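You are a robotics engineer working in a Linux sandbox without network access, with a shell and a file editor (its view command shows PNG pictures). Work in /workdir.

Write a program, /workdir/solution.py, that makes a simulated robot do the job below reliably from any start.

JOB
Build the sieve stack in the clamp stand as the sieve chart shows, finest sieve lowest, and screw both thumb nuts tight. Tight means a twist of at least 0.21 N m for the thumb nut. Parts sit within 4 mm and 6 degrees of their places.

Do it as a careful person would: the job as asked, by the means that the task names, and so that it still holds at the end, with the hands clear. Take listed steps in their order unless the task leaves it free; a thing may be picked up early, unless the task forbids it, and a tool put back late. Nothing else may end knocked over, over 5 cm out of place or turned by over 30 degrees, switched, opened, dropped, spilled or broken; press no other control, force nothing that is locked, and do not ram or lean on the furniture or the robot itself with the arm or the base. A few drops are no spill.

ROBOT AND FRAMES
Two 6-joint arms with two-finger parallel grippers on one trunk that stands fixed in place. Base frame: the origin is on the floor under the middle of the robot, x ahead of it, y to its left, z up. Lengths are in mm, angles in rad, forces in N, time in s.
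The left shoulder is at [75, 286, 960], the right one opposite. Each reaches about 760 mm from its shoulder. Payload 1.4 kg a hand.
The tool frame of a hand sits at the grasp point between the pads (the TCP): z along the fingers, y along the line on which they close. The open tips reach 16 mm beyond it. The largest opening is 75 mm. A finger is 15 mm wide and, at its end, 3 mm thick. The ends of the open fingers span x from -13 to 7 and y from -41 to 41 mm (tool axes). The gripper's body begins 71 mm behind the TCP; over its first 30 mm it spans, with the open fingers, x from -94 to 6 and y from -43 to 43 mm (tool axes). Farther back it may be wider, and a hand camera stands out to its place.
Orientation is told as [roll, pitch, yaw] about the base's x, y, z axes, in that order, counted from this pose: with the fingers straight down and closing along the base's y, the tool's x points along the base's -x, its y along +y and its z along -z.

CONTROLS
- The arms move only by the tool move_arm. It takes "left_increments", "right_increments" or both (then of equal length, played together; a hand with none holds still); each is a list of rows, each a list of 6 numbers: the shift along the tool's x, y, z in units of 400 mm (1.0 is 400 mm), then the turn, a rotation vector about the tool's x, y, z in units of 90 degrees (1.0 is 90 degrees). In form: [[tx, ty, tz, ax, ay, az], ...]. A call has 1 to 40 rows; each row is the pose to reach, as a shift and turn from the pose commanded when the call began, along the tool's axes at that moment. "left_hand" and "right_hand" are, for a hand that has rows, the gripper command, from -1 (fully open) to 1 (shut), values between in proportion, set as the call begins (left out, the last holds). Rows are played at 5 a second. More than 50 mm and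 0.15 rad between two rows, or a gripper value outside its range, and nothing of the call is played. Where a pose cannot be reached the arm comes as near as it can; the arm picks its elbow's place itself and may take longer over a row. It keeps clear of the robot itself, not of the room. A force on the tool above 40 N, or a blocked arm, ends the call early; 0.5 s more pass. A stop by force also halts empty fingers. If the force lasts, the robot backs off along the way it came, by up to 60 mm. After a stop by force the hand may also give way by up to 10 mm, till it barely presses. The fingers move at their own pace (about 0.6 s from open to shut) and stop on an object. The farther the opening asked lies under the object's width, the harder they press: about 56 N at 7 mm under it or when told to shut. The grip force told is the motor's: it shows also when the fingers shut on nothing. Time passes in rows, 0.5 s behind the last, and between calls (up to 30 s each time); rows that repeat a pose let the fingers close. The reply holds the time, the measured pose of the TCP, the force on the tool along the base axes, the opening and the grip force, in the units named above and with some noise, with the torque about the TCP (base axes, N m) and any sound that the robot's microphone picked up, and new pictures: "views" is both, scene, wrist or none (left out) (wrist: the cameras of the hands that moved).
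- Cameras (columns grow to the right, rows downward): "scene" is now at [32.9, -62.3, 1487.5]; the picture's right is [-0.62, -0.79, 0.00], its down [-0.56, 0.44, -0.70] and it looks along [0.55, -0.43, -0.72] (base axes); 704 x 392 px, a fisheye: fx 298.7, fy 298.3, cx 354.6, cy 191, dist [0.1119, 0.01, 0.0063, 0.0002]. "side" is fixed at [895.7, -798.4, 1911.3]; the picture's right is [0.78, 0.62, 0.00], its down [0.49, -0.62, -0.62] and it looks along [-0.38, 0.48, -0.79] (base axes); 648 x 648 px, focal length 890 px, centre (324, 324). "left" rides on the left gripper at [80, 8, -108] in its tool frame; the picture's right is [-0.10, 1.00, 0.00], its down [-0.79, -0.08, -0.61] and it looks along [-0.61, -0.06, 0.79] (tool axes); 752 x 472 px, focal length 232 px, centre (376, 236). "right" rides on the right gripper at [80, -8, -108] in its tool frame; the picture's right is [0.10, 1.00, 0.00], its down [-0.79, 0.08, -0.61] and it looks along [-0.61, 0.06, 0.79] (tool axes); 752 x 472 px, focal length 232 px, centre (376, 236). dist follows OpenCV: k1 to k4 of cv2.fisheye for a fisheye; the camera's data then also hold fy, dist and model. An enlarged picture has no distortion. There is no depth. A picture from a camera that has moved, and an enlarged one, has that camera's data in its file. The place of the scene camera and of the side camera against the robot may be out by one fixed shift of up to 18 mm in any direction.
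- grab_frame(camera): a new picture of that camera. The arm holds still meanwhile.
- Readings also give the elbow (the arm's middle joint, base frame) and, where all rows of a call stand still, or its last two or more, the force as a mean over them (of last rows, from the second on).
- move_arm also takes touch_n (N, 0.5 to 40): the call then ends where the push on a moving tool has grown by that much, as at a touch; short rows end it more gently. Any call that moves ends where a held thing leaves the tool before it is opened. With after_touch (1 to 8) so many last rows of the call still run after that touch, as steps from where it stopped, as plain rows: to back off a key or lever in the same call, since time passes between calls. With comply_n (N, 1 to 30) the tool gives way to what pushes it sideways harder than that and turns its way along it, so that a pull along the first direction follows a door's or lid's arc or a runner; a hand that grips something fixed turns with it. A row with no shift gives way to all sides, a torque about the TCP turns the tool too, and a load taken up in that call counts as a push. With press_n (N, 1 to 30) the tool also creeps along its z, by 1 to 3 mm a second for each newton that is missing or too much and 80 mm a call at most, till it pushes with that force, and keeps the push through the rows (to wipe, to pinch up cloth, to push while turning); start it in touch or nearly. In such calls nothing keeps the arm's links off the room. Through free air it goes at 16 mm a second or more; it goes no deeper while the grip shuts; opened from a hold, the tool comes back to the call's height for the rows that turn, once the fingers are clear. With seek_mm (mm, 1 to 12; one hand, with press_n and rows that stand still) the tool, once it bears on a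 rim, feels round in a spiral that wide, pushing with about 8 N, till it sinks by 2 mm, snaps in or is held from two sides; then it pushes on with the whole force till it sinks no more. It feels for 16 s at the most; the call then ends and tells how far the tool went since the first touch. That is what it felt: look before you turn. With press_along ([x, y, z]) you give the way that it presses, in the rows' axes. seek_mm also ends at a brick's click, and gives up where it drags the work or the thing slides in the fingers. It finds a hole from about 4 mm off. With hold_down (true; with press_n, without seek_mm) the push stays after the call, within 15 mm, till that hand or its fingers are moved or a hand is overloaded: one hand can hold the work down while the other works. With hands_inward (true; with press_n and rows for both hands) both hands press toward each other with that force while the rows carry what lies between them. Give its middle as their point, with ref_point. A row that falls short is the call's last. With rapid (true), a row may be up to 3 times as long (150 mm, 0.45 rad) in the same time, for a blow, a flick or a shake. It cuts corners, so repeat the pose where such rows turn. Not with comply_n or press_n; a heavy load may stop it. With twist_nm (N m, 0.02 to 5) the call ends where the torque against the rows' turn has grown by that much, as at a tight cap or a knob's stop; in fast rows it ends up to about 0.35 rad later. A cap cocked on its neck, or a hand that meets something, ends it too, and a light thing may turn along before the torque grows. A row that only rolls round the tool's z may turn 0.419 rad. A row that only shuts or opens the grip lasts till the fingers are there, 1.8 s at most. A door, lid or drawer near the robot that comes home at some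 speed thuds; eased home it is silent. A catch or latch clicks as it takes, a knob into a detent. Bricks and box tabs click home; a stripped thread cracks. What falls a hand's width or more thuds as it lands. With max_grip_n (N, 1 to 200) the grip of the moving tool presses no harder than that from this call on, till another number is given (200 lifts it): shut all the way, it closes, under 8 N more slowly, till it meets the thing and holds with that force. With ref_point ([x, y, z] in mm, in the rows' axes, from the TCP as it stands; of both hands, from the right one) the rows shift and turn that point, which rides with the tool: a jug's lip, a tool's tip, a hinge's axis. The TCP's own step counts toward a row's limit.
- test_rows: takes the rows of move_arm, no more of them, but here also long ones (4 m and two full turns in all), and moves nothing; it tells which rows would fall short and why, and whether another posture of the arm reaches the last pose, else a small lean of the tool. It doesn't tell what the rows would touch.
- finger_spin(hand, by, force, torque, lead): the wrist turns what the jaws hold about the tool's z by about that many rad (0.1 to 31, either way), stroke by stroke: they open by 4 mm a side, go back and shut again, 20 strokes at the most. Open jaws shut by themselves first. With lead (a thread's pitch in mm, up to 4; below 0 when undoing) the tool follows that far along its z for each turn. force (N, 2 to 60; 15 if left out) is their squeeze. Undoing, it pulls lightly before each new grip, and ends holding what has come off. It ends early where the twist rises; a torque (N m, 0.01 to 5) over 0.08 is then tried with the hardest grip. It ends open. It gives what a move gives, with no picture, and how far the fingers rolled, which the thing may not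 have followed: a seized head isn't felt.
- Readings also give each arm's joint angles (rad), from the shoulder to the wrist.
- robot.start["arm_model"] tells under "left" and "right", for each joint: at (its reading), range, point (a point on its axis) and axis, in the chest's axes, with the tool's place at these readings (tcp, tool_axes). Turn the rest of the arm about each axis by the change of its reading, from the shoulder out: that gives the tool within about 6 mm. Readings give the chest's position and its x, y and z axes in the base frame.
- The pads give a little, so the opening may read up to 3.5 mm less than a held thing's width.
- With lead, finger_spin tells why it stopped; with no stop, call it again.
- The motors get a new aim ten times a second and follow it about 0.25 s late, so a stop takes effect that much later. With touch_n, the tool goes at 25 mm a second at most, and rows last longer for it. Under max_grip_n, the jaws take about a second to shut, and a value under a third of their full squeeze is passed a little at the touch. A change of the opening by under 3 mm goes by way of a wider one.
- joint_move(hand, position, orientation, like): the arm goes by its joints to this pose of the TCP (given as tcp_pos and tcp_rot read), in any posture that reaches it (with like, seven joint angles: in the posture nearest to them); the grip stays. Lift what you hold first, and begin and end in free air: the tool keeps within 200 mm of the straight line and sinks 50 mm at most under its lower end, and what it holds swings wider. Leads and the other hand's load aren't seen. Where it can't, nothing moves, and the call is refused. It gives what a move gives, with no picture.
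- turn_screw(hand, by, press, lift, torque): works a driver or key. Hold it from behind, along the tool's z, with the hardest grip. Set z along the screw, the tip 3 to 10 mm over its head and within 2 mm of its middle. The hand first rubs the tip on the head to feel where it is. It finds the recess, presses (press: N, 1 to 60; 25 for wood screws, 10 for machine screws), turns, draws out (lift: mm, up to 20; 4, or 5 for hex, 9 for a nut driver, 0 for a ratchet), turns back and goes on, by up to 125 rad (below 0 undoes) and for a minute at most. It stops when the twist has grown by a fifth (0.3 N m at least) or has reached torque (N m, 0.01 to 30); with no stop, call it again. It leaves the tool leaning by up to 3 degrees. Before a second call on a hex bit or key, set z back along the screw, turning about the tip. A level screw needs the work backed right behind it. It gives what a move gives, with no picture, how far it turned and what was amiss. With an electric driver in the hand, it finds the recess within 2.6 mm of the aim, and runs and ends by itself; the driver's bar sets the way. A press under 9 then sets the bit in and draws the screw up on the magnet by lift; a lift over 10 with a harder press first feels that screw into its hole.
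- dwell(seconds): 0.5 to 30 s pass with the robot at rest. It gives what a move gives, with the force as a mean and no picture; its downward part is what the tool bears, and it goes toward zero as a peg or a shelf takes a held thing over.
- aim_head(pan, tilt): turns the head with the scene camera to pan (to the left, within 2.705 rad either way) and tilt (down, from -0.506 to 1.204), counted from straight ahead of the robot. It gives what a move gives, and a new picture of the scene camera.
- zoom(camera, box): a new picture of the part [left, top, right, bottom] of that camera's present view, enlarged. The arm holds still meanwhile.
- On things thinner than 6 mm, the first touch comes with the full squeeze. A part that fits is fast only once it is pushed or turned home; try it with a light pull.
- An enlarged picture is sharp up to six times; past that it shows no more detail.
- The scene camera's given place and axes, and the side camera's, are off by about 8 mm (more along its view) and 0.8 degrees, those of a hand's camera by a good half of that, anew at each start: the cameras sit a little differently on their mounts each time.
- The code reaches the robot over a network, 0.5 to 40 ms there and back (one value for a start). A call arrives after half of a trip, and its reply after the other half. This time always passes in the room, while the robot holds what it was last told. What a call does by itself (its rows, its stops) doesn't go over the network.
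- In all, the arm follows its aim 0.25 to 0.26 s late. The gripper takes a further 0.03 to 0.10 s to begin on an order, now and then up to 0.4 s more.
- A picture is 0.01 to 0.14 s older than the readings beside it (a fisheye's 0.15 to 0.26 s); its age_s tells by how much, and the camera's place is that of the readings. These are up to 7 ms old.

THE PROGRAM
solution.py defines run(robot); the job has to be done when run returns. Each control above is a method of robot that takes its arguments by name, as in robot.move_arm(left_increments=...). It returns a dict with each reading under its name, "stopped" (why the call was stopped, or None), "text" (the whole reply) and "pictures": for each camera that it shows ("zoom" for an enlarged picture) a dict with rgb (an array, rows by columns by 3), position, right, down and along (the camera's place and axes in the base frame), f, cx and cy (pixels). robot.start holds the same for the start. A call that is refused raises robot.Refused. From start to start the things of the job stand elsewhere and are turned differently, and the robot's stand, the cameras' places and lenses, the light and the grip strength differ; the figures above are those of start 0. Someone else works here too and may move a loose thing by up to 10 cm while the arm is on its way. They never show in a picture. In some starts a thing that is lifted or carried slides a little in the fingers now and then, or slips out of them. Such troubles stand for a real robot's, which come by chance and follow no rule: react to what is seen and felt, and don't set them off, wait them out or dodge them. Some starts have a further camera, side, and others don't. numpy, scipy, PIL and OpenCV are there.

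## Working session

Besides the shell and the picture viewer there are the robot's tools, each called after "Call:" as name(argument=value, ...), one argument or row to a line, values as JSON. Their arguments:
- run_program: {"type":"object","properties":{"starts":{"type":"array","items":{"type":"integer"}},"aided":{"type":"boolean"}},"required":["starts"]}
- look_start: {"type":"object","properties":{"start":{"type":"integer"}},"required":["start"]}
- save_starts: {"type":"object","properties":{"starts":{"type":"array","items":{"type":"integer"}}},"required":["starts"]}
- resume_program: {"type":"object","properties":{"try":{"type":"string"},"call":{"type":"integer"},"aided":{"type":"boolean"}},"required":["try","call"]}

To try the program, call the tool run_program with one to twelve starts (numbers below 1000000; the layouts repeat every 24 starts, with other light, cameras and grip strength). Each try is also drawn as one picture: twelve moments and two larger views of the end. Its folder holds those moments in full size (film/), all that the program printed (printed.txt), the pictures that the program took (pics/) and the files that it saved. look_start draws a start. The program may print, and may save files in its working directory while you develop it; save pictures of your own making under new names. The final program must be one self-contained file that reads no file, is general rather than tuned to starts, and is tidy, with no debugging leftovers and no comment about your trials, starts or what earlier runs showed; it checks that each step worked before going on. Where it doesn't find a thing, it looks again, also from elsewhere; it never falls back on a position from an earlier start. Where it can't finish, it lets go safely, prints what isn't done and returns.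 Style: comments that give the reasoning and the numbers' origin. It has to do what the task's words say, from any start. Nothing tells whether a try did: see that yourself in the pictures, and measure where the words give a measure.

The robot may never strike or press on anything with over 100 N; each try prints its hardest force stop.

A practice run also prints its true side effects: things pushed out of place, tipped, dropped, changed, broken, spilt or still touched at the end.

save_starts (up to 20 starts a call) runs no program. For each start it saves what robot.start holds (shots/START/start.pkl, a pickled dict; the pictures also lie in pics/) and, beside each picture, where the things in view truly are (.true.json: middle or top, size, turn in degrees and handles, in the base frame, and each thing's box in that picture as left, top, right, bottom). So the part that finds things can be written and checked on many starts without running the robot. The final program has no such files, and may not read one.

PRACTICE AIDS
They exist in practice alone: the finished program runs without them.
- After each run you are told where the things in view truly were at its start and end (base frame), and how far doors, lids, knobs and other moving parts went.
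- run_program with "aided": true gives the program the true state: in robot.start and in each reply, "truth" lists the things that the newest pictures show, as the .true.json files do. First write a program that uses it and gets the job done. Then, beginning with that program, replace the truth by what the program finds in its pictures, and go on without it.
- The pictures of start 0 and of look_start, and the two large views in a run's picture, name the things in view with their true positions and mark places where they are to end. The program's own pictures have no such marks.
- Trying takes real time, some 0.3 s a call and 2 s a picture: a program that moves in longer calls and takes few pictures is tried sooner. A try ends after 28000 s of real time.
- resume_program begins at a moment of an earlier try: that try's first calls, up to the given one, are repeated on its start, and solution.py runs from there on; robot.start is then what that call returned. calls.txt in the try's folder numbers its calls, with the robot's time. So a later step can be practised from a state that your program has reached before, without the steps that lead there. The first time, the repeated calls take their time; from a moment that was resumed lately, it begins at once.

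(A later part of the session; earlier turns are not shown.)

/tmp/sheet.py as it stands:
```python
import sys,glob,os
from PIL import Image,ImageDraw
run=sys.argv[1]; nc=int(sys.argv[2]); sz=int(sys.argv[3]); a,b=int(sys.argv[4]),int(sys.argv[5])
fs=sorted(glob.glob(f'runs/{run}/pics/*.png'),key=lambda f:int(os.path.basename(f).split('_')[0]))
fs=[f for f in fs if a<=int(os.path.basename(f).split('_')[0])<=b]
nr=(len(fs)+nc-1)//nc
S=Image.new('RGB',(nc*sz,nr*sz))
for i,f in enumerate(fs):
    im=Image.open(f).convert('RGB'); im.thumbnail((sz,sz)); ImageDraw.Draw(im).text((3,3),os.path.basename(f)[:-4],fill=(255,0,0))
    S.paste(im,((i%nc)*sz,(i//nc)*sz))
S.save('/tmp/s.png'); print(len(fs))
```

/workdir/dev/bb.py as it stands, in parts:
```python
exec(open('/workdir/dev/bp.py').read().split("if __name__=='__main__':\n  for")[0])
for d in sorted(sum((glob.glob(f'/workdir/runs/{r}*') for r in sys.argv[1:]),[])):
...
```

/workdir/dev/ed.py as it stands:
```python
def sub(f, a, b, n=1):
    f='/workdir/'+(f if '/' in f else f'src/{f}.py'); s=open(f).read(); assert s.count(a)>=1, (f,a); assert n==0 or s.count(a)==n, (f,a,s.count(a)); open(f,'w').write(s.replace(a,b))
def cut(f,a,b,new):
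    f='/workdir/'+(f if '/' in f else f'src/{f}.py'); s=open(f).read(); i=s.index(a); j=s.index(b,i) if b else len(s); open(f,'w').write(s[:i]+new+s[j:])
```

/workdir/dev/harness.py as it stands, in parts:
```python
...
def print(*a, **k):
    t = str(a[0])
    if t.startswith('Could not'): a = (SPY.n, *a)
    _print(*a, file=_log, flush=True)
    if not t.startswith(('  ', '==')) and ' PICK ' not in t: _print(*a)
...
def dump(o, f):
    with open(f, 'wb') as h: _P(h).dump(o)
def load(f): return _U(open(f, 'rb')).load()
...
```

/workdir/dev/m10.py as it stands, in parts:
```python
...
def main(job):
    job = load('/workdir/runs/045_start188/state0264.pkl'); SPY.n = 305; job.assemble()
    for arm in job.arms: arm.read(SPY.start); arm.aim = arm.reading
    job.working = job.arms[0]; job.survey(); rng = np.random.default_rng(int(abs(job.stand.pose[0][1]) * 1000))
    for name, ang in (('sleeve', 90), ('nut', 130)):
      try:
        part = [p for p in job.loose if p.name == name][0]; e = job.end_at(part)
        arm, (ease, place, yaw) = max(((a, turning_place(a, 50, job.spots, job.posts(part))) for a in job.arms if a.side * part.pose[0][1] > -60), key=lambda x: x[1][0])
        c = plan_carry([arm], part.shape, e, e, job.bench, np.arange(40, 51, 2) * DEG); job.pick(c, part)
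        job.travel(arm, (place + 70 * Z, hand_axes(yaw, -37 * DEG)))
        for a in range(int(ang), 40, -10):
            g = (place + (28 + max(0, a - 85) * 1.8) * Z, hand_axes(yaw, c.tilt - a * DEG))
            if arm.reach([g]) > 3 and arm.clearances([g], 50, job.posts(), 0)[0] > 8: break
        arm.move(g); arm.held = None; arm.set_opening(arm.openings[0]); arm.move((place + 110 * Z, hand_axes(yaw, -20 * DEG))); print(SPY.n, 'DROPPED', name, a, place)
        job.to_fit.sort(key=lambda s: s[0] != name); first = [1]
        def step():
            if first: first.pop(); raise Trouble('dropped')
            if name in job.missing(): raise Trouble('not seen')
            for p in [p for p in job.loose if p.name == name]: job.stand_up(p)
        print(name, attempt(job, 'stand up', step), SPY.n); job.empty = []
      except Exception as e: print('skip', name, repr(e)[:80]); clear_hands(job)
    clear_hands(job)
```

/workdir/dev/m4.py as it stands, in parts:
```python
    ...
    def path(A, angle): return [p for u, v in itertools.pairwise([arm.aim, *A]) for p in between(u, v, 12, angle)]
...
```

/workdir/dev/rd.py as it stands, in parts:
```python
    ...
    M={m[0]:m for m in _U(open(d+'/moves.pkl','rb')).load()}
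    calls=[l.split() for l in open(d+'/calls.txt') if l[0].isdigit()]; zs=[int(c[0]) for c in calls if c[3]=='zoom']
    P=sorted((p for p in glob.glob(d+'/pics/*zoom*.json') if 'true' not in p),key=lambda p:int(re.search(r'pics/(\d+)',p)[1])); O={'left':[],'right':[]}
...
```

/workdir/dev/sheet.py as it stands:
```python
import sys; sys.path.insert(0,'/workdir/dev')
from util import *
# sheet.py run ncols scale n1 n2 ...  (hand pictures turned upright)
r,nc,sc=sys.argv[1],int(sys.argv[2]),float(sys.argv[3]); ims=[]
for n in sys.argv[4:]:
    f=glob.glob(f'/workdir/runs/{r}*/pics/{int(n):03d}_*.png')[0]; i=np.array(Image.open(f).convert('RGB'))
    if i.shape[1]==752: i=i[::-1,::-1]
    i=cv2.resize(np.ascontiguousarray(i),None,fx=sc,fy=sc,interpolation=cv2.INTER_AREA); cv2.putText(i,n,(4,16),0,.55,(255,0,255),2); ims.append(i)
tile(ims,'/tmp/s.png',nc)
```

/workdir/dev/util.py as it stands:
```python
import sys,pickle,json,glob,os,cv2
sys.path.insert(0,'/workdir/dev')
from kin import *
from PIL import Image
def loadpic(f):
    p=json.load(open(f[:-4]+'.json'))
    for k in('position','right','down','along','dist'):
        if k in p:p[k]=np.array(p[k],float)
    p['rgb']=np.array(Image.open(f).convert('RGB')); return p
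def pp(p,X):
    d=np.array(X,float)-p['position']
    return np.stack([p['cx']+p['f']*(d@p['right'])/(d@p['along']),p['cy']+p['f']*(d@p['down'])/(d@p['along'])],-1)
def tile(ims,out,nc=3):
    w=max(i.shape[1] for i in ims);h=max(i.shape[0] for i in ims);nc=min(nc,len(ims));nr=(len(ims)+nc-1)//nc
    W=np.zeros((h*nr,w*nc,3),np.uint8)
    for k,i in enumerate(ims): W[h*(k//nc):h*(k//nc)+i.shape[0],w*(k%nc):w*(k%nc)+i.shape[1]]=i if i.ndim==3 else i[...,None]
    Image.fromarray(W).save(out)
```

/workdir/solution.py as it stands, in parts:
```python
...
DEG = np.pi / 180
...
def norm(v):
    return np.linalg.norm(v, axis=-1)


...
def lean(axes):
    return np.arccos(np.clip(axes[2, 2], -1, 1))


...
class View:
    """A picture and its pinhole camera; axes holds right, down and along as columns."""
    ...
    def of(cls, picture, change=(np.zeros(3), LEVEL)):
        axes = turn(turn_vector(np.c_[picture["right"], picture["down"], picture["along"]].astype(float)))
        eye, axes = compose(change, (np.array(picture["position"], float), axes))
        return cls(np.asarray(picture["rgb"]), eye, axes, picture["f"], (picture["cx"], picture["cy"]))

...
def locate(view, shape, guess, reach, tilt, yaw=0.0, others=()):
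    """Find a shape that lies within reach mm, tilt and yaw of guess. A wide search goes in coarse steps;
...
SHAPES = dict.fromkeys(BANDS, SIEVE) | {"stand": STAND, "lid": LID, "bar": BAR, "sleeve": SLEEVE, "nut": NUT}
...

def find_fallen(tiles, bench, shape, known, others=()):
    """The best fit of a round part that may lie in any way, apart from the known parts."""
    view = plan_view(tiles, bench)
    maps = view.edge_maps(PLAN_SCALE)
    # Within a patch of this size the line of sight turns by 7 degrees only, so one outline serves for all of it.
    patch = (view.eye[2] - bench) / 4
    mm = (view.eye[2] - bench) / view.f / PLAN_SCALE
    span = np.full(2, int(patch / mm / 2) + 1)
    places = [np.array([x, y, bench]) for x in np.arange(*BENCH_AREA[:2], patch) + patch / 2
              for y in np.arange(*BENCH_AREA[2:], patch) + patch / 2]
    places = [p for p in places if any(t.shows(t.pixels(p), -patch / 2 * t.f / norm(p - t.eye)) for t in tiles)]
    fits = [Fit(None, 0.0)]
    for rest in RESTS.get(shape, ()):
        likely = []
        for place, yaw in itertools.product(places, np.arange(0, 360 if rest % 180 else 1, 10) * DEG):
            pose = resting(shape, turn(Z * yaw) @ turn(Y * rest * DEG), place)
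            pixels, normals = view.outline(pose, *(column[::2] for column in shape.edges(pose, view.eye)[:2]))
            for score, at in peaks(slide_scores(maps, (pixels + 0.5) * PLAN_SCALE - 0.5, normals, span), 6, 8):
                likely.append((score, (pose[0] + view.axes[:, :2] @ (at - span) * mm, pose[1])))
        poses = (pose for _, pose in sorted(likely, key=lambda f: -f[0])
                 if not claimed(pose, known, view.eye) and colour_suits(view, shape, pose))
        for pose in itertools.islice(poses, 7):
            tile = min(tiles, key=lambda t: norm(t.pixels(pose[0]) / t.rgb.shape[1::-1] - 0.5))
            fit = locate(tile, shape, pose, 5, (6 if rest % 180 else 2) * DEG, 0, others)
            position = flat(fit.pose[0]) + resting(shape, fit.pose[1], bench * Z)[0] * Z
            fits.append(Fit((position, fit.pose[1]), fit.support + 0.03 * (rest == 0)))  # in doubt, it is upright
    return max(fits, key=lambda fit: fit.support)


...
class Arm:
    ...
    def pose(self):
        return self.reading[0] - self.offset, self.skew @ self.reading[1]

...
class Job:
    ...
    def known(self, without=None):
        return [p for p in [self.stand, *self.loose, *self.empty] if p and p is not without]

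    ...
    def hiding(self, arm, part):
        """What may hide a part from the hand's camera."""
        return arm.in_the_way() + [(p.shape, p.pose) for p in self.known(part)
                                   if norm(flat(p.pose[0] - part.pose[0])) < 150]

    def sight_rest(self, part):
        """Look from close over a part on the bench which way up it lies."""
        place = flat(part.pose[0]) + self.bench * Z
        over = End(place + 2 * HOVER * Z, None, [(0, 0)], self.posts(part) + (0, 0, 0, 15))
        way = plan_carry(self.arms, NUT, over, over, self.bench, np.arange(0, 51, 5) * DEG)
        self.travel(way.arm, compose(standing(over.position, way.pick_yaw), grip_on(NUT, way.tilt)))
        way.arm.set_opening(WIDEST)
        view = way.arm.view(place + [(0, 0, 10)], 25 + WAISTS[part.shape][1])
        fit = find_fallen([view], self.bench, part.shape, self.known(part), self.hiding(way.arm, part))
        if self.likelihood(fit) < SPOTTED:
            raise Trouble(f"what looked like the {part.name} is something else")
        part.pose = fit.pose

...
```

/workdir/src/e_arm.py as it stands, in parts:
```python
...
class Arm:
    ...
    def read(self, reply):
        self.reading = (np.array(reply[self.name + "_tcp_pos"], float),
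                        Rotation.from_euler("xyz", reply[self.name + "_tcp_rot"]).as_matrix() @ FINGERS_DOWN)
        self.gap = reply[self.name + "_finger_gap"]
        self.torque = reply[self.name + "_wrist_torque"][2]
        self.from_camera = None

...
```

```bash
cd /workdir && export OMP_NUM_THREADS=1 OPENBLAS_NUM_THREADS=1 && nproc && cat > /tmp/rp3.py <<'E'
import sys,json,glob,re,os,numpy as np
sys.path.insert(0,'/workdir')
from PIL import Image
import solution as S
from solution import *
from multiprocessing import Pool
cases=[]
for lg in sorted(glob.glob('runs/0[34]*/log.txt')):
    d=os.path.dirname(lg)
    L=[l for l in open(lg) if ' REST ' in l]
    if not L: continue
    zc=[int(l.split()[0]) for l in open(d+'/calls.txt') if l.split()[-1]=='zoom']
    zp=sorted(glob.glob(d+'/pics/*_zoom.png'),key=lambda f:int(os.path.basename(f).split('_')[0]))
    if len(zp)>len(zc): continue
    zc=zc[len(zc)-len(zp):]
    seen=set()
    for l in L:
        m=re.match(r'\s*(\d+) REST (.*?) \[(.*?)\] lean (\d+).*\(\[(.*?)\], (\d+)\)',l)
        if not m or int(m[1]) not in zc: continue
        p=np.array(m[3].split(),float); t=np.array(m[5].split(','),float)
        if norm(p[:2]-t[:2])>40 or (m[2],m[6]) in seen: continue
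        seen.add((m[2],m[6]))
        cases.append((zp[zc.index(int(m[1]))],m[2],p,int(m[6])))
print(len(cases))
def one(c):
    f,name,p,tl=c
    j=json.load(open(f[:-4]+'.json')); j['rgb']=np.array(Image.open(f).convert('RGB')); v=View.of(j)
    out=[]
    for b in range(763,802,3):
        ft=find_fallen([v],b,SHAPES[name],[])
        out.append((round(float(ft.support),2),-1 if ft.pose is None else int(round(lean(ft.pose[1])/DEG/10)*10)))
    return f,name,tl,out
if __name__=='__main__':
    import pickle
    R=Pool(4).map(one,cases); pickle.dump(R,open('/tmp/R.pkl','wb'))
    for f,n,tl,o in R: print(f[5:17],n[:8],tl,' '.join(f'{int(s*100)}{"" if abs(l-tl)<20 or (n=="sleeve" and l%180==tl%180) else "x"}' for s,l in o))
E
time timeout 560 python3 /tmp/rp3.py
```

```text
1
26
real	9m20.012s
user	0m0.312s
sys	0m0.062s
```

```bash
cd /workdir && pkill -f rp3.py; export OMP_NUM_THREADS=1 OPENBLAS_NUM_THREADS=1; python3 - <<'E'
s=open('/tmp/rp3.py').read()
s=s[:s.index("if __name__")]+'''
import time,pickle
R=[]
t0=time.time()
for c in sorted(cases,key=lambda c:-c[3]):
    f,n,tl,o=r=one(c); R.append(r)
    print(f[5:17],n[:8],tl,' '.join(f'{int(s*100)}{"" if abs(l-tl)<20 or (n=="sleeve" and l%180==tl%180) else "x"}' for s,l in o),round(time.time()-t0),flush=True)
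'''
s=s.replace("range(763,802,3)","range(765,802,4)")
open('/tmp/rq.py','w').write(s)
E
timeout 150 python3 /tmp/rq.py
```

```text
26
042_start192 nut 180 65x 67 69 69 69 68 49x 50 48x 49x 55
043_start193 nut 180 67x 67 68 68 68 68 35x 35x 39x 38x 111
```

```bash
cd /workdir && export OMP_NUM_THREADS=1 OPENBLAS_NUM_THREADS=1; cp -r src src_old12 2>/dev/null; python3 - <<'E'
import sys; sys.path.insert(0,'dev')
from ed import *
sub('d_survey','''def find_fallen(tiles, bench, shape, known, others=()):
    """The best fit of a round part that may lie in any way, apart from the known parts."""''','''def find_fallen(tiles, bench, shape, known, others=(), doubt=5):
    """The best fit of a round part that may lie in any way, apart from
    the known parts. The bench may be nearer or farther by doubt."""''')
sub('d_survey','fit = locate(tile, shape, pose, 5, (6 if','fit = locate(tile, shape, pose, doubt, (6 if')
s=open('/tmp/rq.py').read()
s=s.replace("sys.path.insert(0,'/workdir')","sys.path.insert(0,'/tmp/new')").replace("range(765,802,4)","(765,777,789,793)").replace("SHAPES[name],[])","SHAPES[name],[],(),13)")
s=s.replace("print(len(cases))","cases=[('runs/050_start250/pics/162_zoom.png','0.25 mm sieve',0,0)]+[c for c in cases if c[3]][:5]+[c for c in cases if 'sieve' in c[1] or 'lid' in c[1]][:3]").replace("sorted(cases,key=lambda c:-c[3])","cases")
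open('/tmp/rq2.py','w').write(s)
E
mkdir -p /tmp/new; cat src/*.py > /tmp/new/solution.py; timeout 200 python3 /tmp/rq2.py
```

```text
050_start250 0.25 mm  0 70 70 70 62 27
042_start192 nut 180 68 69 69 64 45
043_start193 nut 180 68 68 69 36x 62
043_start193 nut 90 59 59 41 59 77
044_start197 sleeve 90 62 62 62 62 84
044_start205 nut 90 63 63 63 62 98
042_start193 4 mm sie 0 66 69 69 69 124
042_start200 4 mm sie 0 69 68 68 52x 147
045_start181 lid 0 77 77 77 78 165
```

```bash
cd /workdir && export OMP_NUM_THREADS=1 OPENBLAS_NUM_THREADS=1; python3 - <<'E'
import sys; sys.path.insert(0,'dev')
from ed import *
sub('g_job','''        """Look from close over a part on the bench which way up it lies."""''','''        """Look from close over a part on the bench which way up it lies. The
        hand's height, last seen at the stand, may be off by a good cm here."""''')
sub('g_job','self.known(part), self.hiding(way.arm, part))','self.known(part), self.hiding(way.arm, part), 13)')
E
cat src/*.py > solution.py; md5sum solution.py; awk 'length>120' solution.py | wc -l; diff <(cat src_old11/*.py) solution.py; timeout 120 python3 dev/mock.py 1 14 | tail -4; cat src/*.py > solution.py; md5sum solution.py
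```

```text
089f29b392ac4b48ccdd898c2cb69692  solution.py
0
671,672c671,673
< def find_fallen(tiles, bench, shape, known, others=()):
<     """The best fit of a round part that may lie in any way, apart from the known parts."""
---
> def find_fallen(tiles, bench, shape, known, others=(), doubt=5):
>     """The best fit of a round part that may lie in any way, apart from
>     the known parts. The bench may be nearer or farther by doubt."""
694c695
<             fit = locate(tile, shape, pose, 5, (6 if rest % 180 else 2) * DEG, 0, others)
---
>             fit = locate(tile, shape, pose, doubt, (6 if rest % 180 else 2) * DEG, 0, others)
1394c1395,1396
<         """Look from close over a part on the bench which way up it lies."""
---
>         """Look from close over a part on the bench which way up it lies. The
>         hand's height, last seen at the stand, may be off by a good cm here."""
1401c1403
<         fit = find_fallen([view], self.bench, part.shape, self.known(part), self.hiding(way.arm, part))
---
>         fit = find_fallen([view], self.bench, part.shape, self.known(part), self.hiding(way.arm, part), 13)
14 [ 515. -140.] r38 r38 r38 r42 r38 r38 r38 r38 r38 l82 r38 r38 r38 r38 r~72..-45 l~7..-95 r~72..-45 | 580 calls 30s {}
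089f29b392ac4b48ccdd898c2cb69692  solution.py
```

Call:
run_program(
  starts=[252,253,254,255,256,257,258,259,260,261,262,263],
)

```text
start 252: the program ran to its end; ended at 2154 s after 1131 calls; force stops 0; side effects: none; picture: runs/051_start252/film.png
truly, at the start (base frame, mm): sieve pan middle [612.0, 142.0, 790.0], turned 13.0 degrees; test sieve middle [434.0, 155.0, 790.0], turned 7.0 degrees; test sieve middle [620.0, -215.0, 790.0], turned -90.0 degrees; test sieve middle [613.0, 230.0, 790.0], turned -71.0 degrees; test sieve middle [482.0, 56.0, 790.0], turned -77.0 degrees; test sieve middle [612.0, -139.0, 790.0], turned -95.0 degrees; test sieve middle [523.0, 216.0, 790.0], turned -6.0 degrees; sieve lid middle [489.0, -216.0, 786.0], turned -81.0 degrees; clamp bar middle [501.0, -71.0, 781.0], turned -58.0 degrees; spacer sleeve middle [416.0, -137.0, 783.0], turned 138.0 degrees; spacer sleeve middle [540.0, 133.0, 783.0], turned -2.0 degrees; thumb nut middle [557.0, -237.0, 782.0], turned -125.0 degrees; thumb nut middle [542.0, -318.0, 782.0], turned -118.0 degrees
truly, at the end (base frame, mm): sieve pan middle [611.0, 9.0, 804.0], turned 20.0 degrees; test sieve middle [610.0, 8.0, 828.0], turned 19.0 degrees; test sieve middle [610.0, 8.0, 852.0], turned -90.0 degrees; test sieve middle [610.0, 8.0, 875.0], turned -76.0 degrees; test sieve middle [610.0, 8.0, 899.0], turned -60.0 degrees; test sieve middle [610.0, 9.0, 923.0], turned -97.0 degrees; test sieve middle [610.0, 9.0, 947.0], turned -24.0 degrees; sieve lid middle [609.0, 10.0, 967.0], turned -58.0 degrees; clamp bar middle [611.0, 8.0, 984.0], turned 85.0 degrees; spacer sleeve middle [607.0, -49.0, 998.0], turned 128.0 degrees; spacer sleeve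 middle [616.0, 67.0, 998.0], turned -11.0 degrees; thumb nut middle [616.0, 67.0, 1013.0], turned -1.0 degrees; thumb nut middle [607.0, -49.0, 1014.0], turned -87.0 degrees
truly, parts that move: low spot switch turns from -18 (shut) to 18 (open) degrees: 18 at the start, 18 to 18 on the way, 18 at the end; light bar switch turns from -18 (shut) to 18 (open) degrees: 18 at the start, 18 to 18 on the way, 18 at the end
Could not fit the 2 mm sieve: the 2 mm sieve is not where it was seen before.
A nut is tight at 0.61 N m.
A nut is tight at 0.51 N m.
The stack is built and both nuts are tight.

start 253: the program ran to its end; ended at 2041 s after 1047 calls; force stops 0; side effects: none; picture: runs/051_start253/film.png
truly, at the start (base frame, mm): sieve pan middle [493.0, 47.0, 790.0], turned -96.0 degrees; test sieve middle [405.0, 48.0, 790.0], turned -87.0 degrees; test sieve middle [476.0, -316.0, 790.0], turned -86.0 degrees; test sieve middle [475.0, 136.0, 790.0], turned -98.0 degrees; test sieve middle [328.0, -40.0, 790.0], turned -101.0 degrees; test sieve middle [446.0, -221.0, 790.0], turned -79.0 degrees; test sieve middle [347.0, 140.0, 790.0], turned -92.0 degrees; sieve lid middle [409.0, -451.0, 786.0], turned 53.0 degrees; clamp bar middle [311.0, -196.0, 781.0], turned -94.0 degrees; spacer sleeve middle [370.0, -115.0, 783.0], turned 1.0 degrees; spacer sleeve middle [406.0, -358.0, 783.0], turned 84.0 degrees; thumb nut middle [340.0, -332.0, 782.0], turned 86.0 degrees; thumb nut middle [317.0, -386.0, 782.0], turned -33.0 degrees; clamp stand middle [465.0, -90.0, 898.0], turned -90.0 degrees; sieve chart middle [593.0, -179.0, 803.0], turned -91.0 degrees
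truly, at the end (base frame, mm): sieve pan middle [456.0, -95.0, 804.0], turned -99.0 degrees; test sieve middle [456.0, -95.0, 828.0], turned -68.0 degrees; test sieve middle [455.0, -94.0, 852.0], turned -88.0 degrees; test sieve middle [456.0, -95.0, 875.0], turned -99.0 degrees; test sieve middle [455.0, -94.0, 899.0], turned -143.0 degrees; test sieve middle [455.0, -93.0, 923.0], turned -91.0 degrees; test sieve middle [455.0, -94.0, 947.0], turned -90.0 degrees; sieve lid middle [456.0, -94.0, 967.0], turned 91.0 degrees; clamp bar middle [455.0, -94.0, 984.0], turned 80.0 degrees; spacer sleeve middle [465.0, -36.0, 998.0], turned -2.0 degrees; spacer sleeve middle [446.0, -151.0, 999.0], turned 104.0 degrees; thumb nut middle [447.0, -151.0, 1014.0], turned 103.0 degrees; thumb nut middle [465.0, -36.0, 1013.0], turned 106.0 degrees
truly, parts that move: low spot switch turns from -18 (shut) to 18 (open) degrees: 18 at the start, 18 to 18 on the way, 18 at the end; light bar switch turns from -18 (shut) to 18 (open) degrees: 18 at the start, 18 to 18 on the way, 18 at the end
Could not fit the bar: the bar does not sit on its seat.
A nut is tight at 0.51 N m.
A nut is tight at 0.64 N m.
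The stack is built and both nuts are tight.

start 254: the program ran to its end; ended at 878 s after 490 calls; force stops 0; side effects: none; picture: runs/051_start254/film.png
truly, at the start (base frame, mm): sieve pan middle [532.0, -2.0, 790.0], turned -95.0 degrees; test sieve middle [415.0, 4.0, 790.0], turned -1.0 degrees; test sieve middle [518.0, -492.0, 790.0], turned 66.0 degrees; test sieve middle [542.0, 82.0, 790.0], turned -90.0 degrees; test sieve middle [399.0, -82.0, 790.0], turned 178.0 degrees; test sieve middle [514.0, -274.0, 790.0], turned 7.0 degrees; test sieve middle [456.0, 92.0, 790.0], turned -80.0 degrees; sieve lid middle [417.0, -402.0, 786.0], turned -179.0 degrees; clamp bar middle [359.0, -236.0, 781.0], turned -92.0 degrees; spacer sleeve middle [344.0, -358.0, 783.0], turned 90.0 degrees; spacer sleeve middle [420.0, -204.0, 783.0], turned -84.0 degrees; thumb nut middle [350.0, 1.0, 782.0], turned 127.0 degrees; thumb nut middle [414.0, -320.0, 782.0], turned -49.0 degrees
truly, at the end (base frame, mm): sieve pan middle [515.0, -141.0, 804.0], turned -109.0 degrees; test sieve middle [514.0, -141.0, 828.0], turned -32.0 degrees; test sieve middle [514.0, -142.0, 852.0], turned 92.0 degrees; test sieve middle [514.0, -142.0, 876.0], turned -126.0 degrees; test sieve middle [514.0, -142.0, 900.0], turned 149.0 degrees; test sieve middle [514.0, -142.0, 924.0], turned 17.0 degrees; test sieve middle [514.0, -142.0, 948.0], turned -108.0 degrees; sieve lid middle [514.0, -142.0, 968.0], turned -142.0 degrees; clamp bar middle [535.0, -91.0, 801.0], turned -162.0 degrees; spacer sleeve middle [344.0, -358.0, 783.0], turned 90.0 degrees; spacer sleeve middle [420.0, -204.0, 783.0], turned -84.0 degrees; thumb nut middle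 [350.0, 1.0, 782.0], turned 127.0 degrees; thumb nut middle [414.0, -320.0, 782.0], turned -49.0 degrees
truly, parts that move: low spot switch turns from -18 (shut) to 18 (open) degrees: 18 at the start, 18 to 18 on the way, 18 at the end; high spot switch turns from -18 (shut) to 18 (open) degrees: 18 at the start, 18 to 18 on the way, 18 at the end; light bar switch turns from -18 (shut) to 18 (open) degrees: 18 at the start, 18 to 18 on the way, 18 at the end
Could not fit the bar: the left hand has lost its hold.
Could not fit the bar: the bar lies where no hand gets at it.
Could not fit the bar: the bar lies where no hand gets at it.
Could not fit the bar: the bar lies where no hand gets at it.
Could not fit the bar: the bar lies where no hand gets at it.
Could not fit the bar: the bar lies where no hand gets at it.
Could not fit the bar: the bar lies where no hand gets at it.
Could not fit the bar: the bar lies where no hand gets at it.
Could not fit the bar: the bar lies where no hand gets at it.
Could not fit the bar: the bar lies where no hand gets at it.
Not done: fit the bar, fit the sleeve, fit the sleeve, fit the nut, fit the nut, run the right nut down, find the stand again, screw the left nut tight, find the stand again, screw the right nut tight, look the finished stack over.

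start 255: the program ran to its end; ended at 2056 s after 1089 calls; force stops 0; side effects: none; picture: runs/051_start255/film.png
truly, at the start (base frame, mm): sieve pan middle [540.0, 145.0, 790.0], turned -114.0 degrees; test sieve middle [426.0, 145.0, 790.0], turned 0.0 degrees; test sieve middle [560.0, -215.0, 790.0], turned -7.0 degrees; test sieve middle [568.0, 228.0, 790.0], turned -91.0 degrees; test sieve middle [419.0, 63.0, 790.0], turned -101.0 degrees; test sieve middle [572.0, -120.0, 790.0], turned -94.0 degrees; test sieve middle [443.0, 224.0, 790.0], turned -101.0 degrees; sieve lid middle [466.0, -335.0, 786.0], turned -59.0 degrees; clamp bar middle [441.0, -111.0, 781.0], turned -95.0 degrees; spacer sleeve middle [514.0, -99.0, 783.0], turned -95.0 degrees; spacer sleeve middle [385.0, -242.0, 783.0], turned -114.0 degrees; thumb nut middle [461.0, -238.0, 782.0], turned -156.0 degrees; thumb nut middle [541.0, -351.0, 782.0], turned -84.0 degrees
truly, at the end (base frame, mm): sieve pan middle [565.0, 10.0, 804.0], turned -103.0 degrees; test sieve middle [564.0, 10.0, 828.0], turned 14.0 degrees; test sieve middle [564.0, 10.0, 852.0], turned -9.0 degrees; test sieve middle [564.0, 10.0, 875.0], turned -92.0 degrees; test sieve middle [564.0, 10.0, 899.0], turned -83.0 degrees; test sieve middle [564.0, 10.0, 923.0], turned -85.0 degrees; test sieve middle [564.0, 10.0, 947.0], turned -108.0 degrees; sieve lid middle [564.0, 11.0, 967.0], turned -31.0 degrees; clamp bar middle [565.0, 10.0, 984.0], turned -92.0 degrees; spacer sleeve middle [567.0, 69.0, 998.0], turned -82.0 degrees; spacer sleeve middle [563.0, -47.0, 998.0], turned -101.0 degrees; thumb nut middle [567.0, 68.0, 1013.0], turned -34.0 degrees; thumb nut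 middle [564.0, -47.0, 1014.0], turned -52.0 degrees
truly, parts that move: low spot switch turns from -18 (shut) to 18 (open) degrees: 18 at the start, 18 to 18 on the way, 18 at the end; light bar switch turns from -18 (shut) to 18 (open) degrees: 18 at the start, 18 to 18 on the way, 18 at the end; high spot switch turns from -18 (shut) to 18 (open) degrees: 18 at the start, 18 to 18 on the way, 18 at the end
Could not fit the 2 mm sieve: the 2 mm sieve is not where it was seen before.
A nut is tight at 0.71 N m.
A nut is tight at 0.68 N m.
The stack is built and both nuts are tight.

start 256: the program ran to its end; ended at 2129 s after 1116 calls; force stops 0; side effects: none; picture: runs/051_start256/film.png
truly, at the start (base frame, mm): sieve pan middle [513.0, 50.0, 790.0], turned 10.0 degrees; test sieve middle [406.0, 45.0, 790.0], turned -94.0 degrees; test sieve middle [538.0, -348.0, 790.0], turned -2.0 degrees; test sieve middle [525.0, 143.0, 790.0], turned 35.0 degrees; test sieve middle [403.0, -35.0, 790.0], turned -102.0 degrees; test sieve middle [445.0, -231.0, 790.0], turned -100.0 degrees; test sieve middle [418.0, 145.0, 790.0], turned -89.0 degrees; sieve lid middle [375.0, -412.0, 786.0], turned 113.0 degrees; clamp bar middle [363.0, -168.0, 781.0], turned -84.0 degrees; spacer sleeve middle [331.0, 59.0, 783.0], turned 30.0 degrees; spacer sleeve middle [476.0, -335.0, 783.0], turned 133.0 degrees; thumb nut middle [516.0, -242.0, 782.0], turned -89.0 degrees; thumb nut middle [336.0, -308.0, 782.0], turned -27.0 degrees; clamp stand middle [515.0, -90.0, 898.0], turned -90.0 degrees
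truly, at the end (base frame, mm): sieve pan middle [507.0, -91.0, 804.0], turned 19.0 degrees; test sieve middle [507.0, -91.0, 828.0], turned -78.0 degrees; test sieve middle [508.0, -91.0, 852.0], turned -2.0 degrees; test sieve middle [507.0, -91.0, 875.0], turned 46.0 degrees; test sieve middle [507.0, -91.0, 899.0], turned -143.0 degrees; test sieve middle [507.0, -91.0, 923.0], turned -107.0 degrees; test sieve middle [507.0, -91.0, 947.0], turned -130.0 degrees; sieve lid middle [506.0, -91.0, 967.0], turned 149.0 degrees; clamp bar middle [507.0, -91.0, 984.0], turned 83.0 degrees; spacer sleeve middle [515.0, -34.0, 998.0], turned -2.0 degrees; spacer sleeve middle [500.0, -149.0, 999.0], turned 150.0 degrees; thumb nut middle [515.0, -34.0, 1013.0], turned 52.0 degrees; thumb nut middle [501.0, -149.0, 1014.0], turned -11.0 degrees
truly, parts that move: low spot switch turns from -18 (shut) to 18 (open) degrees: 18 at the start, 18 to 18 on the way, 18 at the end; high spot switch turns from -18 (shut) to 18 (open) degrees: 18 at the start, 18 to 18 on the way, 18 at the end; light bar switch turns from -18 (shut) to 18 (open) degrees: 18 at the start, 18 to 18 on the way, 18 at the end
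Could not fit the nut: the right hand has lost its hold.
A nut is tight at 0.57 N m.
A nut is tight at 0.79 N m.
The stack is built and both nuts are tight.

start 257: the program ran to its end; ended at 2004 s after 1050 calls; force stops 0; side effects: none; picture: runs/051_start257/film.png
truly, at the start (base frame, mm): sieve pan middle [576.0, 152.0, 790.0], turned -94.0 degrees; test sieve middle [445.0, 141.0, 790.0], turned -100.0 degrees; test sieve middle [574.0, -192.0, 790.0], turned -87.0 degrees; test sieve middle [556.0, 240.0, 790.0], turned -86.0 degrees; test sieve middle [415.0, 19.0, 790.0], turned 156.0 degrees; test sieve middle [433.0, -94.0, 790.0], turned 111.0 degrees; test sieve middle [461.0, 238.0, 790.0], turned -53.0 degrees; sieve lid middle [438.0, -217.0, 786.0], turned -78.0 degrees; clamp bar middle [506.0, -154.0, 781.0], turned -93.0 degrees; spacer sleeve middle [513.0, 162.0, 783.0], turned -54.0 degrees; spacer sleeve middle [527.0, -263.0, 783.0], turned 160.0 degrees; thumb nut middle [537.0, -315.0, 782.0], turned 100.0 degrees; thumb nut middle [477.0, -313.0, 782.0], turned -114.0 degrees; clamp stand middle [565.0, 10.0, 898.0], turned -90.0 degrees
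truly, at the end (base frame, mm): sieve pan middle [565.0, 9.0, 804.0], turned -88.0 degrees; test sieve middle [564.0, 9.0, 828.0], turned -86.0 degrees; test sieve middle [564.0, 9.0, 852.0], turned -90.0 degrees; test sieve middle [565.0, 9.0, 875.0], turned -90.0 degrees; test sieve middle [565.0, 9.0, 899.0], turned 119.0 degrees; test sieve middle [565.0, 9.0, 923.0], turned 92.0 degrees; test sieve middle [564.0, 9.0, 947.0], turned -61.0 degrees; sieve lid middle [564.0, 9.0, 967.0], turned -68.0 degrees; clamp bar middle [564.0, 9.0, 984.0], turned -94.0 degrees; spacer sleeve middle [569.0, 68.0, 998.0], turned -68.0 degrees; spacer sleeve middle [560.0, -48.0, 998.0], turned 178.0 degrees; thumb nut middle [561.0, -48.0, 1014.0], turned 126.0 degrees; thumb nut middle [568.0, 67.0, 1013.0], turned 42.0 degrees
truly, parts that move: low spot switch turns from -18 (shut) to 18 (open) degrees: 18 at the start, 18 to 18 on the way, 18 at the end; light bar switch turns from -18 (shut) to 18 (open) degrees: 18 at the start, 18 to 18 on the way, 18 at the end
A nut is tight at 0.53 N m.
A nut is tight at 0.82 N m.
The stack is built and both nuts are tight.

start 258: the program ran to its end; ended at 2088 s after 1106 calls; force stops 0; side effects: none; picture: runs/051_start258/film.png
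truly, at the start (base frame, mm): sieve pan middle [562.0, 47.0, 790.0], turned -84.0 degrees; test sieve middle [435.0, 47.0, 790.0], turned -99.0 degrees; test sieve middle [575.0, -328.0, 790.0], turned -91.0 degrees; test sieve middle [569.0, 129.0, 790.0], turned -87.0 degrees; test sieve middle [431.0, -70.0, 790.0], turned -121.0 degrees; test sieve middle [566.0, -240.0, 790.0], turned -99.0 degrees; test sieve middle [415.0, 127.0, 790.0], turned -89.0 degrees; sieve lid middle [451.0, -424.0, 786.0], turned 93.0 degrees; clamp bar middle [440.0, -226.0, 781.0], turned 176.0 degrees; spacer sleeve middle [502.0, -350.0, 783.0], turned -127.0 degrees; spacer sleeve middle [502.0, -113.0, 783.0], turned 83.0 degrees; thumb nut middle [403.0, -344.0, 782.0], turned 81.0 degrees; thumb nut middle [497.0, 37.0, 782.0], turned 92.0 degrees; clamp stand middle [565.0, -90.0, 898.0], turned -90.0 degrees
truly, at the end (base frame, mm): sieve pan middle [557.0, -91.0, 804.0], turned -118.0 degrees; test sieve middle [557.0, -91.0, 828.0], turned -141.0 degrees; test sieve middle [558.0, -91.0, 852.0], turned -91.0 degrees; test sieve middle [557.0, -91.0, 875.0], turned -91.0 degrees; test sieve middle [557.0, -92.0, 899.0], turned -150.0 degrees; test sieve middle [557.0, -91.0, 923.0], turned -106.0 degrees; test sieve middle [557.0, -92.0, 947.0], turned -129.0 degrees; sieve lid middle [557.0, -92.0, 967.0], turned 124.0 degrees; clamp bar middle [556.0, -91.0, 984.0], turned 80.0 degrees; spacer sleeve middle [545.0, -148.0, 998.0], turned -113.0 degrees; spacer sleeve middle [566.0, -34.0, 997.0], turned 86.0 degrees; thumb nut middle [546.0, -148.0, 1014.0], turned 83.0 degrees; thumb nut middle [566.0, -34.0, 1013.0], turned 134.0 degrees
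truly, parts that move: low spot switch turns from -18 (shut) to 18 (open) degrees: 18 at the start, 18 to 18 on the way, 18 at the end; light bar switch turns from -18 (shut) to 18 (open) degrees: 18 at the start, 18 to 18 on the way, 18 at the end
Could not fit the 1 mm sieve: the right arm falls short.
A nut is tight at 0.51 N m.
A nut is tight at 0.80 N m.
The stack is built and both nuts are tight.

start 259: the program ran to its end; ended at 2208 s after 1147 calls; force stops 0; side effects: none; picture: runs/051_start259/film.png
truly, at the start (base frame, mm): sieve pan middle [558.0, 4.0, 790.0], turned -93.0 degrees; test sieve middle [442.0, -5.0, 790.0], turned 15.0 degrees; test sieve middle [477.0, -354.0, 790.0], turned -90.0 degrees; test sieve middle [519.0, 96.0, 790.0], turned -75.0 degrees; test sieve middle [381.0, -93.0, 790.0], turned -84.0 degrees; test sieve middle [481.0, -270.0, 790.0], turned -88.0 degrees; test sieve middle [361.0, 82.0, 790.0], turned -166.0 degrees; sieve lid middle [372.0, -394.0, 786.0], turned -54.0 degrees; clamp bar middle [350.0, -213.0, 781.0], turned -94.0 degrees; spacer sleeve middle [436.0, -197.0, 783.0], turned 179.0 degrees; spacer sleeve middle [547.0, -472.0, 783.0], turned -99.0 degrees; thumb nut middle [443.0, 69.0, 782.0], turned -142.0 degrees; thumb nut middle [500.0, -453.0, 782.0], turned -92.0 degrees; clamp stand middle [515.0, -140.0, 898.0], turned -90.0 degrees; sieve chart middle [633.0, -249.0, 803.0], turned -87.0 degrees
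truly, at the end (base frame, mm): sieve pan middle [514.0, -140.0, 804.0], turned -90.0 degrees; test sieve middle [514.0, -140.0, 828.0], turned -14.0 degrees; test sieve middle [514.0, -140.0, 852.0], turned -74.0 degrees; test sieve middle [515.0, -140.0, 875.0], turned -103.0 degrees; test sieve middle [515.0, -140.0, 899.0], turned -108.0 degrees; test sieve middle [515.0, -141.0, 923.0], turned -84.0 degrees; test sieve middle [515.0, -141.0, 947.0], turned 160.0 degrees; sieve lid middle [514.0, -141.0, 967.0], turned -21.0 degrees; clamp bar middle [515.0, -140.0, 984.0], turned 89.0 degrees; spacer sleeve middle [516.0, -82.0, 997.0], turned -175.0 degrees; spacer sleeve middle [513.0, -198.0, 998.0], turned -66.0 degrees; thumb nut middle [515.0, -82.0, 1013.0], turned -97.0 degrees; thumb nut middle [514.0, -198.0, 1014.0], turned -119.0 degrees
truly, parts that move: low spot switch turns from -18 (shut) to 18 (open) degrees: 18 at the start, 18 to 18 on the way, 18 at the end; light bar switch turns from -18 (shut) to 18 (open) degrees: 18 at the start, 18 to 18 on the way, 18 at the end; high spot switch turns from -18 (shut) to 18 (open) degrees: 18 at the start, 18 to 18 on the way, 18 at the end
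Could not fit the nut: the right hand has lost its hold.
Could not fit the nut: the right hand does not get to the nut.
A nut is tight at 0.51 N m.
A nut is tight at 0.70 N m.
The stack is built and both nuts are tight.

start 260: the program ran to its end; ended at 2078 s after 1108 calls; force stops 0; side effects: none; picture: runs/051_start260/film.png
truly, at the start (base frame, mm): sieve pan middle [558.0, 101.0, 790.0], turned 160.0 degrees; test sieve middle [456.0, 116.0, 790.0], turned -152.0 degrees; test sieve middle [448.0, -260.0, 790.0], turned -101.0 degrees; test sieve middle [559.0, 205.0, 790.0], turned -129.0 degrees; test sieve middle [391.0, 19.0, 790.0], turned -111.0 degrees; test sieve middle [506.0, -173.0, 790.0], turned -99.0 degrees; test sieve middle [364.0, 168.0, 790.0], turned 17.0 degrees; sieve lid middle [405.0, -352.0, 786.0], turned 122.0 degrees; clamp bar middle [360.0, -136.0, 781.0], turned -89.0 degrees; spacer sleeve middle [367.0, 97.0, 783.0], turned -2.0 degrees; spacer sleeve middle [407.0, -83.0, 783.0], turned -128.0 degrees; thumb nut middle [410.0, -191.0, 782.0], turned -39.0 degrees; thumb nut middle [551.0, -362.0, 782.0], turned 82.0 degrees; clamp stand middle [515.0, -40.0, 898.0], turned -90.0 degrees
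truly, at the end (base frame, mm): sieve pan middle [504.0, -42.0, 804.0], turned 169.0 degrees; test sieve middle [503.0, -42.0, 828.0], turned -146.0 degrees; test sieve middle [503.0, -41.0, 852.0], turned -107.0 degrees; test sieve middle [503.0, -41.0, 875.0], turned -139.0 degrees; test sieve middle [504.0, -41.0, 899.0], turned -95.0 degrees; test sieve middle [504.0, -41.0, 923.0], turned -123.0 degrees; test sieve middle [504.0, -41.0, 947.0], turned 11.0 degrees; sieve lid middle [504.0, -42.0, 967.0], turned 144.0 degrees; clamp bar middle [505.0, -41.0, 984.0], turned 82.0 degrees; spacer sleeve middle [512.0, 16.0, 998.0], turned -21.0 degrees; spacer sleeve middle [497.0, -99.0, 998.0], turned -149.0 degrees; thumb nut middle [512.0, 16.0, 1013.0], turned 55.0 degrees; thumb nut middle [498.0, -99.0, 1014.0], turned 103.0 degrees
truly, parts that move: low spot switch turns from -18 (shut) to 18 (open) degrees: 18 at the start, 18 to 18 on the way, 18 at the end; light bar switch turns from -18 (shut) to 18 (open) degrees: 18 at the start, 18 to 18 on the way, 18 at the end; high spot switch turns from -18 (shut) to 18 (open) degrees: 18 at the start, 18 to 18 on the way, 18 at the end
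A nut is tight at 0.53 N m.
A nut is tight at 0.69 N m.
The stack is built and both nuts are tight.

start 261: the program ran to its end; ended at 2147 s after 1111 calls; force stops 0; side effects: none; picture: runs/051_start261/film.png
truly, at the start (base frame, mm): sieve pan middle [554.0, 51.0, 790.0], turned -60.0 degrees; test sieve middle [396.0, 41.0, 790.0], turned -92.0 degrees; test sieve middle [540.0, -405.0, 790.0], turned -13.0 degrees; test sieve middle [479.0, 145.0, 790.0], turned -97.0 degrees; test sieve middle [395.0, -64.0, 790.0], turned -88.0 degrees; test sieve middle [428.0, -403.0, 790.0], turned -146.0 degrees; test sieve middle [384.0, 157.0, 790.0], turned 16.0 degrees; sieve lid middle [416.0, -265.0, 786.0], turned 5.0 degrees; clamp bar middle [346.0, -230.0, 781.0], turned -93.0 degrees; spacer sleeve middle [479.0, 43.0, 783.0], turned -149.0 degrees; spacer sleeve middle [383.0, -124.0, 783.0], turned -61.0 degrees; thumb nut middle [493.0, -264.0, 782.0], turned 114.0 degrees; thumb nut middle [484.0, -209.0, 782.0], turned -23.0 degrees; clamp stand middle [515.0, -90.0, 898.0], turned -90.0 degrees
truly, at the end (base frame, mm): sieve pan middle [510.0, -91.0, 804.0], turned -44.0 degrees; test sieve middle [509.0, -91.0, 828.0], turned -133.0 degrees; test sieve middle [509.0, -91.0, 852.0], turned 0.0 degrees; test sieve middle [508.0, -92.0, 875.0], turned -89.0 degrees; test sieve middle [509.0, -92.0, 899.0], turned -122.0 degrees; test sieve middle [509.0, -92.0, 923.0], turned -124.0 degrees; test sieve middle [509.0, -92.0, 947.0], turned -36.0 degrees; sieve lid middle [509.0, -92.0, 967.0], turned 16.0 degrees; clamp bar middle [509.0, -90.0, 984.0], turned 84.0 degrees; spacer sleeve middle [515.0, -33.0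, 997.0], turned -169.0 degrees; spacer sleeve middle [503.0, -148.0, 998.0], turned -78.0 degrees; thumb nut middle [515.0, -33.0, 1013.0], turned -157.0 degrees; thumb nut middle [504.0, -149.0, 1014.0], turned -14.0 degrees
truly, parts that move: low spot switch turns from -18 (shut) to 18 (open) degrees: 18 at the start, 18 to 18 on the way, 18 at the end; high spot switch turns from -18 (shut) to 18 (open) degrees: 18 at the start, 18 to 18 on the way, 18 at the end; light bar switch turns from -18 (shut) to 18 (open) degrees: 18 at the start, 18 to 18 on the way, 18 at the end
Could not fit the nut: the nut is not where it was seen before.
A nut is tight at 0.64 N m.
A nut is tight at 0.63 N m.
The stack is built and both nuts are tight.

start 262: the program ran to its end; ended at 1866 s after 1025 calls; force stops 0; side effects: none; picture: runs/051_start262/film.png
truly, at the start (base frame, mm): sieve pan middle [502.0, -4.0, 790.0], turned 56.0 degrees; test sieve middle [407.0, -47.0, 790.0], turned 157.0 degrees; test sieve middle [455.0, -476.0, 790.0], turned 73.0 degrees; test sieve middle [545.0, 96.0, 790.0], turned -44.0 degrees; test sieve middle [471.0, -142.0, 790.0], turned 13.0 degrees; test sieve middle [575.0, -290.0, 790.0], turned 173.0 degrees; test sieve middle [456.0, 94.0, 790.0], turned -89.0 degrees; sieve lid middle [487.0, -369.0, 786.0], turned 89.0 degrees; clamp bar middle [401.0, -211.0, 781.0], turned -83.0 degrees; spacer sleeve middle [562.0, -364.0, 783.0], turned -115.0 degrees; spacer sleeve middle [482.0, -207.0, 783.0], turned -83.0 degrees; thumb nut middle [589.0, -435.0, 782.0], turned 39.0 degrees; thumb nut middle [391.0, -381.0, 782.0], turned -89.0 degrees; clamp stand middle [565.0, -140.0, 898.0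], turned -90.0 degrees
truly, at the end (base frame, mm): sieve pan middle [564.0, -139.0, 804.0], turned 32.0 degrees; test sieve middle [564.0, -139.0, 828.0], turned 130.0 degrees; test sieve middle [564.0, -139.0, 852.0], turned 95.0 degrees; test sieve middle [564.0, -139.0, 875.0], turned -80.0 degrees; test sieve middle [564.0, -139.0, 899.0], turned -3.0 degrees; test sieve middle [564.0, -139.0, 923.0], turned 179.0 degrees; test sieve middle [563.0, -138.0, 947.0], turned -120.0 degrees; sieve lid middle [563.0, -138.0, 967.0], turned 116.0 degrees; clamp bar middle [564.0, -139.0, 984.0], turned 89.0 degrees; spacer sleeve middle [563.0, -197.0, 998.0], turned -104.0 degrees; spacer sleeve middle [565.0, -81.0, 998.0], turned -78.0 degrees; thumb nut middle [563.0, -197.0, 1014.0], turned 63.0 degrees; thumb nut middle [565.0, -81.0, 1013.0], turned 72.0 degrees
truly, parts that move: low spot switch turns from -18 (shut) to 18 (open) degrees: 18 at the start, 18 to 18 on the way, 18 at the end; high spot switch turns from -18 (shut) to 18 (open) degrees: 18 at the start, 18 to 18 on the way, 18 at the end; light bar switch turns from -18 (shut) to 18 (open) degrees: 18 at the start, 18 to 18 on the way, 18 at the end
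A nut is tight at 0.65 N m.
A nut is tight at 0.70 N m.
The stack is built and both nuts are tight.

start 263: the program ran to its end; ended at 2041 s after 1091 calls; force stops 0; side effects: none; picture: runs/051_start263/film.png
truly, at the start (base frame, mm): sieve pan middle [524.0, 150.0, 790.0], turned -154.0 degrees; test sieve middle [393.0, 152.0, 790.0], turned 76.0 degrees; test sieve middle [459.0, -322.0, 790.0], turned 162.0 degrees; test sieve middle [565.0, 253.0, 790.0], turned 52.0 degrees; test sieve middle [396.0, 68.0, 790.0], turned -99.0 degrees; test sieve middle [514.0, -122.0, 790.0], turned -89.0 degrees; test sieve middle [386.0, 238.0, 790.0], turned -94.0 degrees; sieve lid middle [338.0, -239.0, 786.0], turned -149.0 degrees; clamp bar middle [371.0, -72.0, 781.0], turned -96.0 degrees; spacer sleeve middle [459.0, 230.0, 783.0], turned 89.0 degrees; spacer sleeve middle [436.0, -47.0, 783.0], turned 46.0 degrees; thumb nut middle [419.0, -223.0, 782.0], turned -107.0 degrees; thumb nut middle [473.0, -230.0, 782.0], turned 24.0 degrees; clamp stand middle [515.0, 10.0, 898.0], turned -90.0 degrees; sieve chart middle [639.0, -126.0, 803.0], turned -91.0 degrees
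truly, at the end (base frame, mm): sieve pan middle [509.0, 8.0, 804.0], turned -153.0 degrees; test sieve middle [509.0, 8.0, 828.0], turned 87.0 degrees; test sieve middle [509.0, 8.0, 852.0], turned 170.0 degrees; test sieve middle [509.0, 8.0, 875.0], turned 45.0 degrees; test sieve middle [509.0, 8.0, 899.0], turned -81.0 degrees; test sieve middle [509.0, 8.0, 923.0], turned -104.0 degrees; test sieve middle [509.0, 7.0, 947.0], turned -111.0 degrees; sieve lid middle [509.0, 7.0, 967.0], turned -143.0 degrees; clamp bar middle [508.0, 9.0, 984.0], turned -96.0 degrees; spacer sleeve middle [516.0, 67.0, 997.0], turned 59.0 degrees; spacer sleeve middle [503.0, -48.0, 998.0], turned 39.0 degrees; thumb nut middle [516.0, 66.0, 1013.0], turned -49.0 degrees; thumb nut middle [503.0, -49.0, 1014.0], turned 38.0 degrees
truly, parts that move: low spot switch turns from -18 (shut) to 18 (open) degrees: 18 at the start, 18 to 18 on the way, 18 at the end; light bar switch turns from -18 (shut) to 18 (open) degrees: 18 at the start, 18 to 18 on the way, 18 at the end
A nut is tight at 0.51 N m.
A nut is tight at 0.65 N m.
The stack is built and both nuts are tight.
```

```bash
cd /workdir; cp -r src src_old13; cp solution.py sol_051.py; ls runs/051_start254/pics | grep png | sort -n | tail -32 | tr '\n' ' '; grep -n aim_head runs/051_start254/calls.txt | head -4; n=$(ls runs/051_start254/pics | grep scene.png | sort -n | sed -n 3p | cut -d_ -f1); echo $n; python3 /tmp/sheet.py 051_start254 5 330 $((10#$n-22)) $((10#$n+22))
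```

```text
487_zoom.png 488_zoom.png 493_scene.png 494_zoom.png 495_zoom.png 496_zoom.png 497_zoom.png 498_zoom.png 499_zoom.png 500_zoom.png 501_zoom.png 503_zoom.png 504_zoom.png 505_zoom.png 508_zoom.png 509_zoom.png 510_zoom.png 515_scene.png 516_zoom.png 517_zoom.png 518_zoom.png 519_zoom.png 520_zoom.png 521_zoom.png 522_zoom.png 523_zoom.png 525_zoom.png 526_zoom.png 527_zoom.png 530_zoom.png 531_zoom.png 532_zoom.png 3:3 7.0 s aim_head
302:302 459.7 s aim_head
323:323 509.8 s aim_head
344:344 555.3 s aim_head
339
22
```

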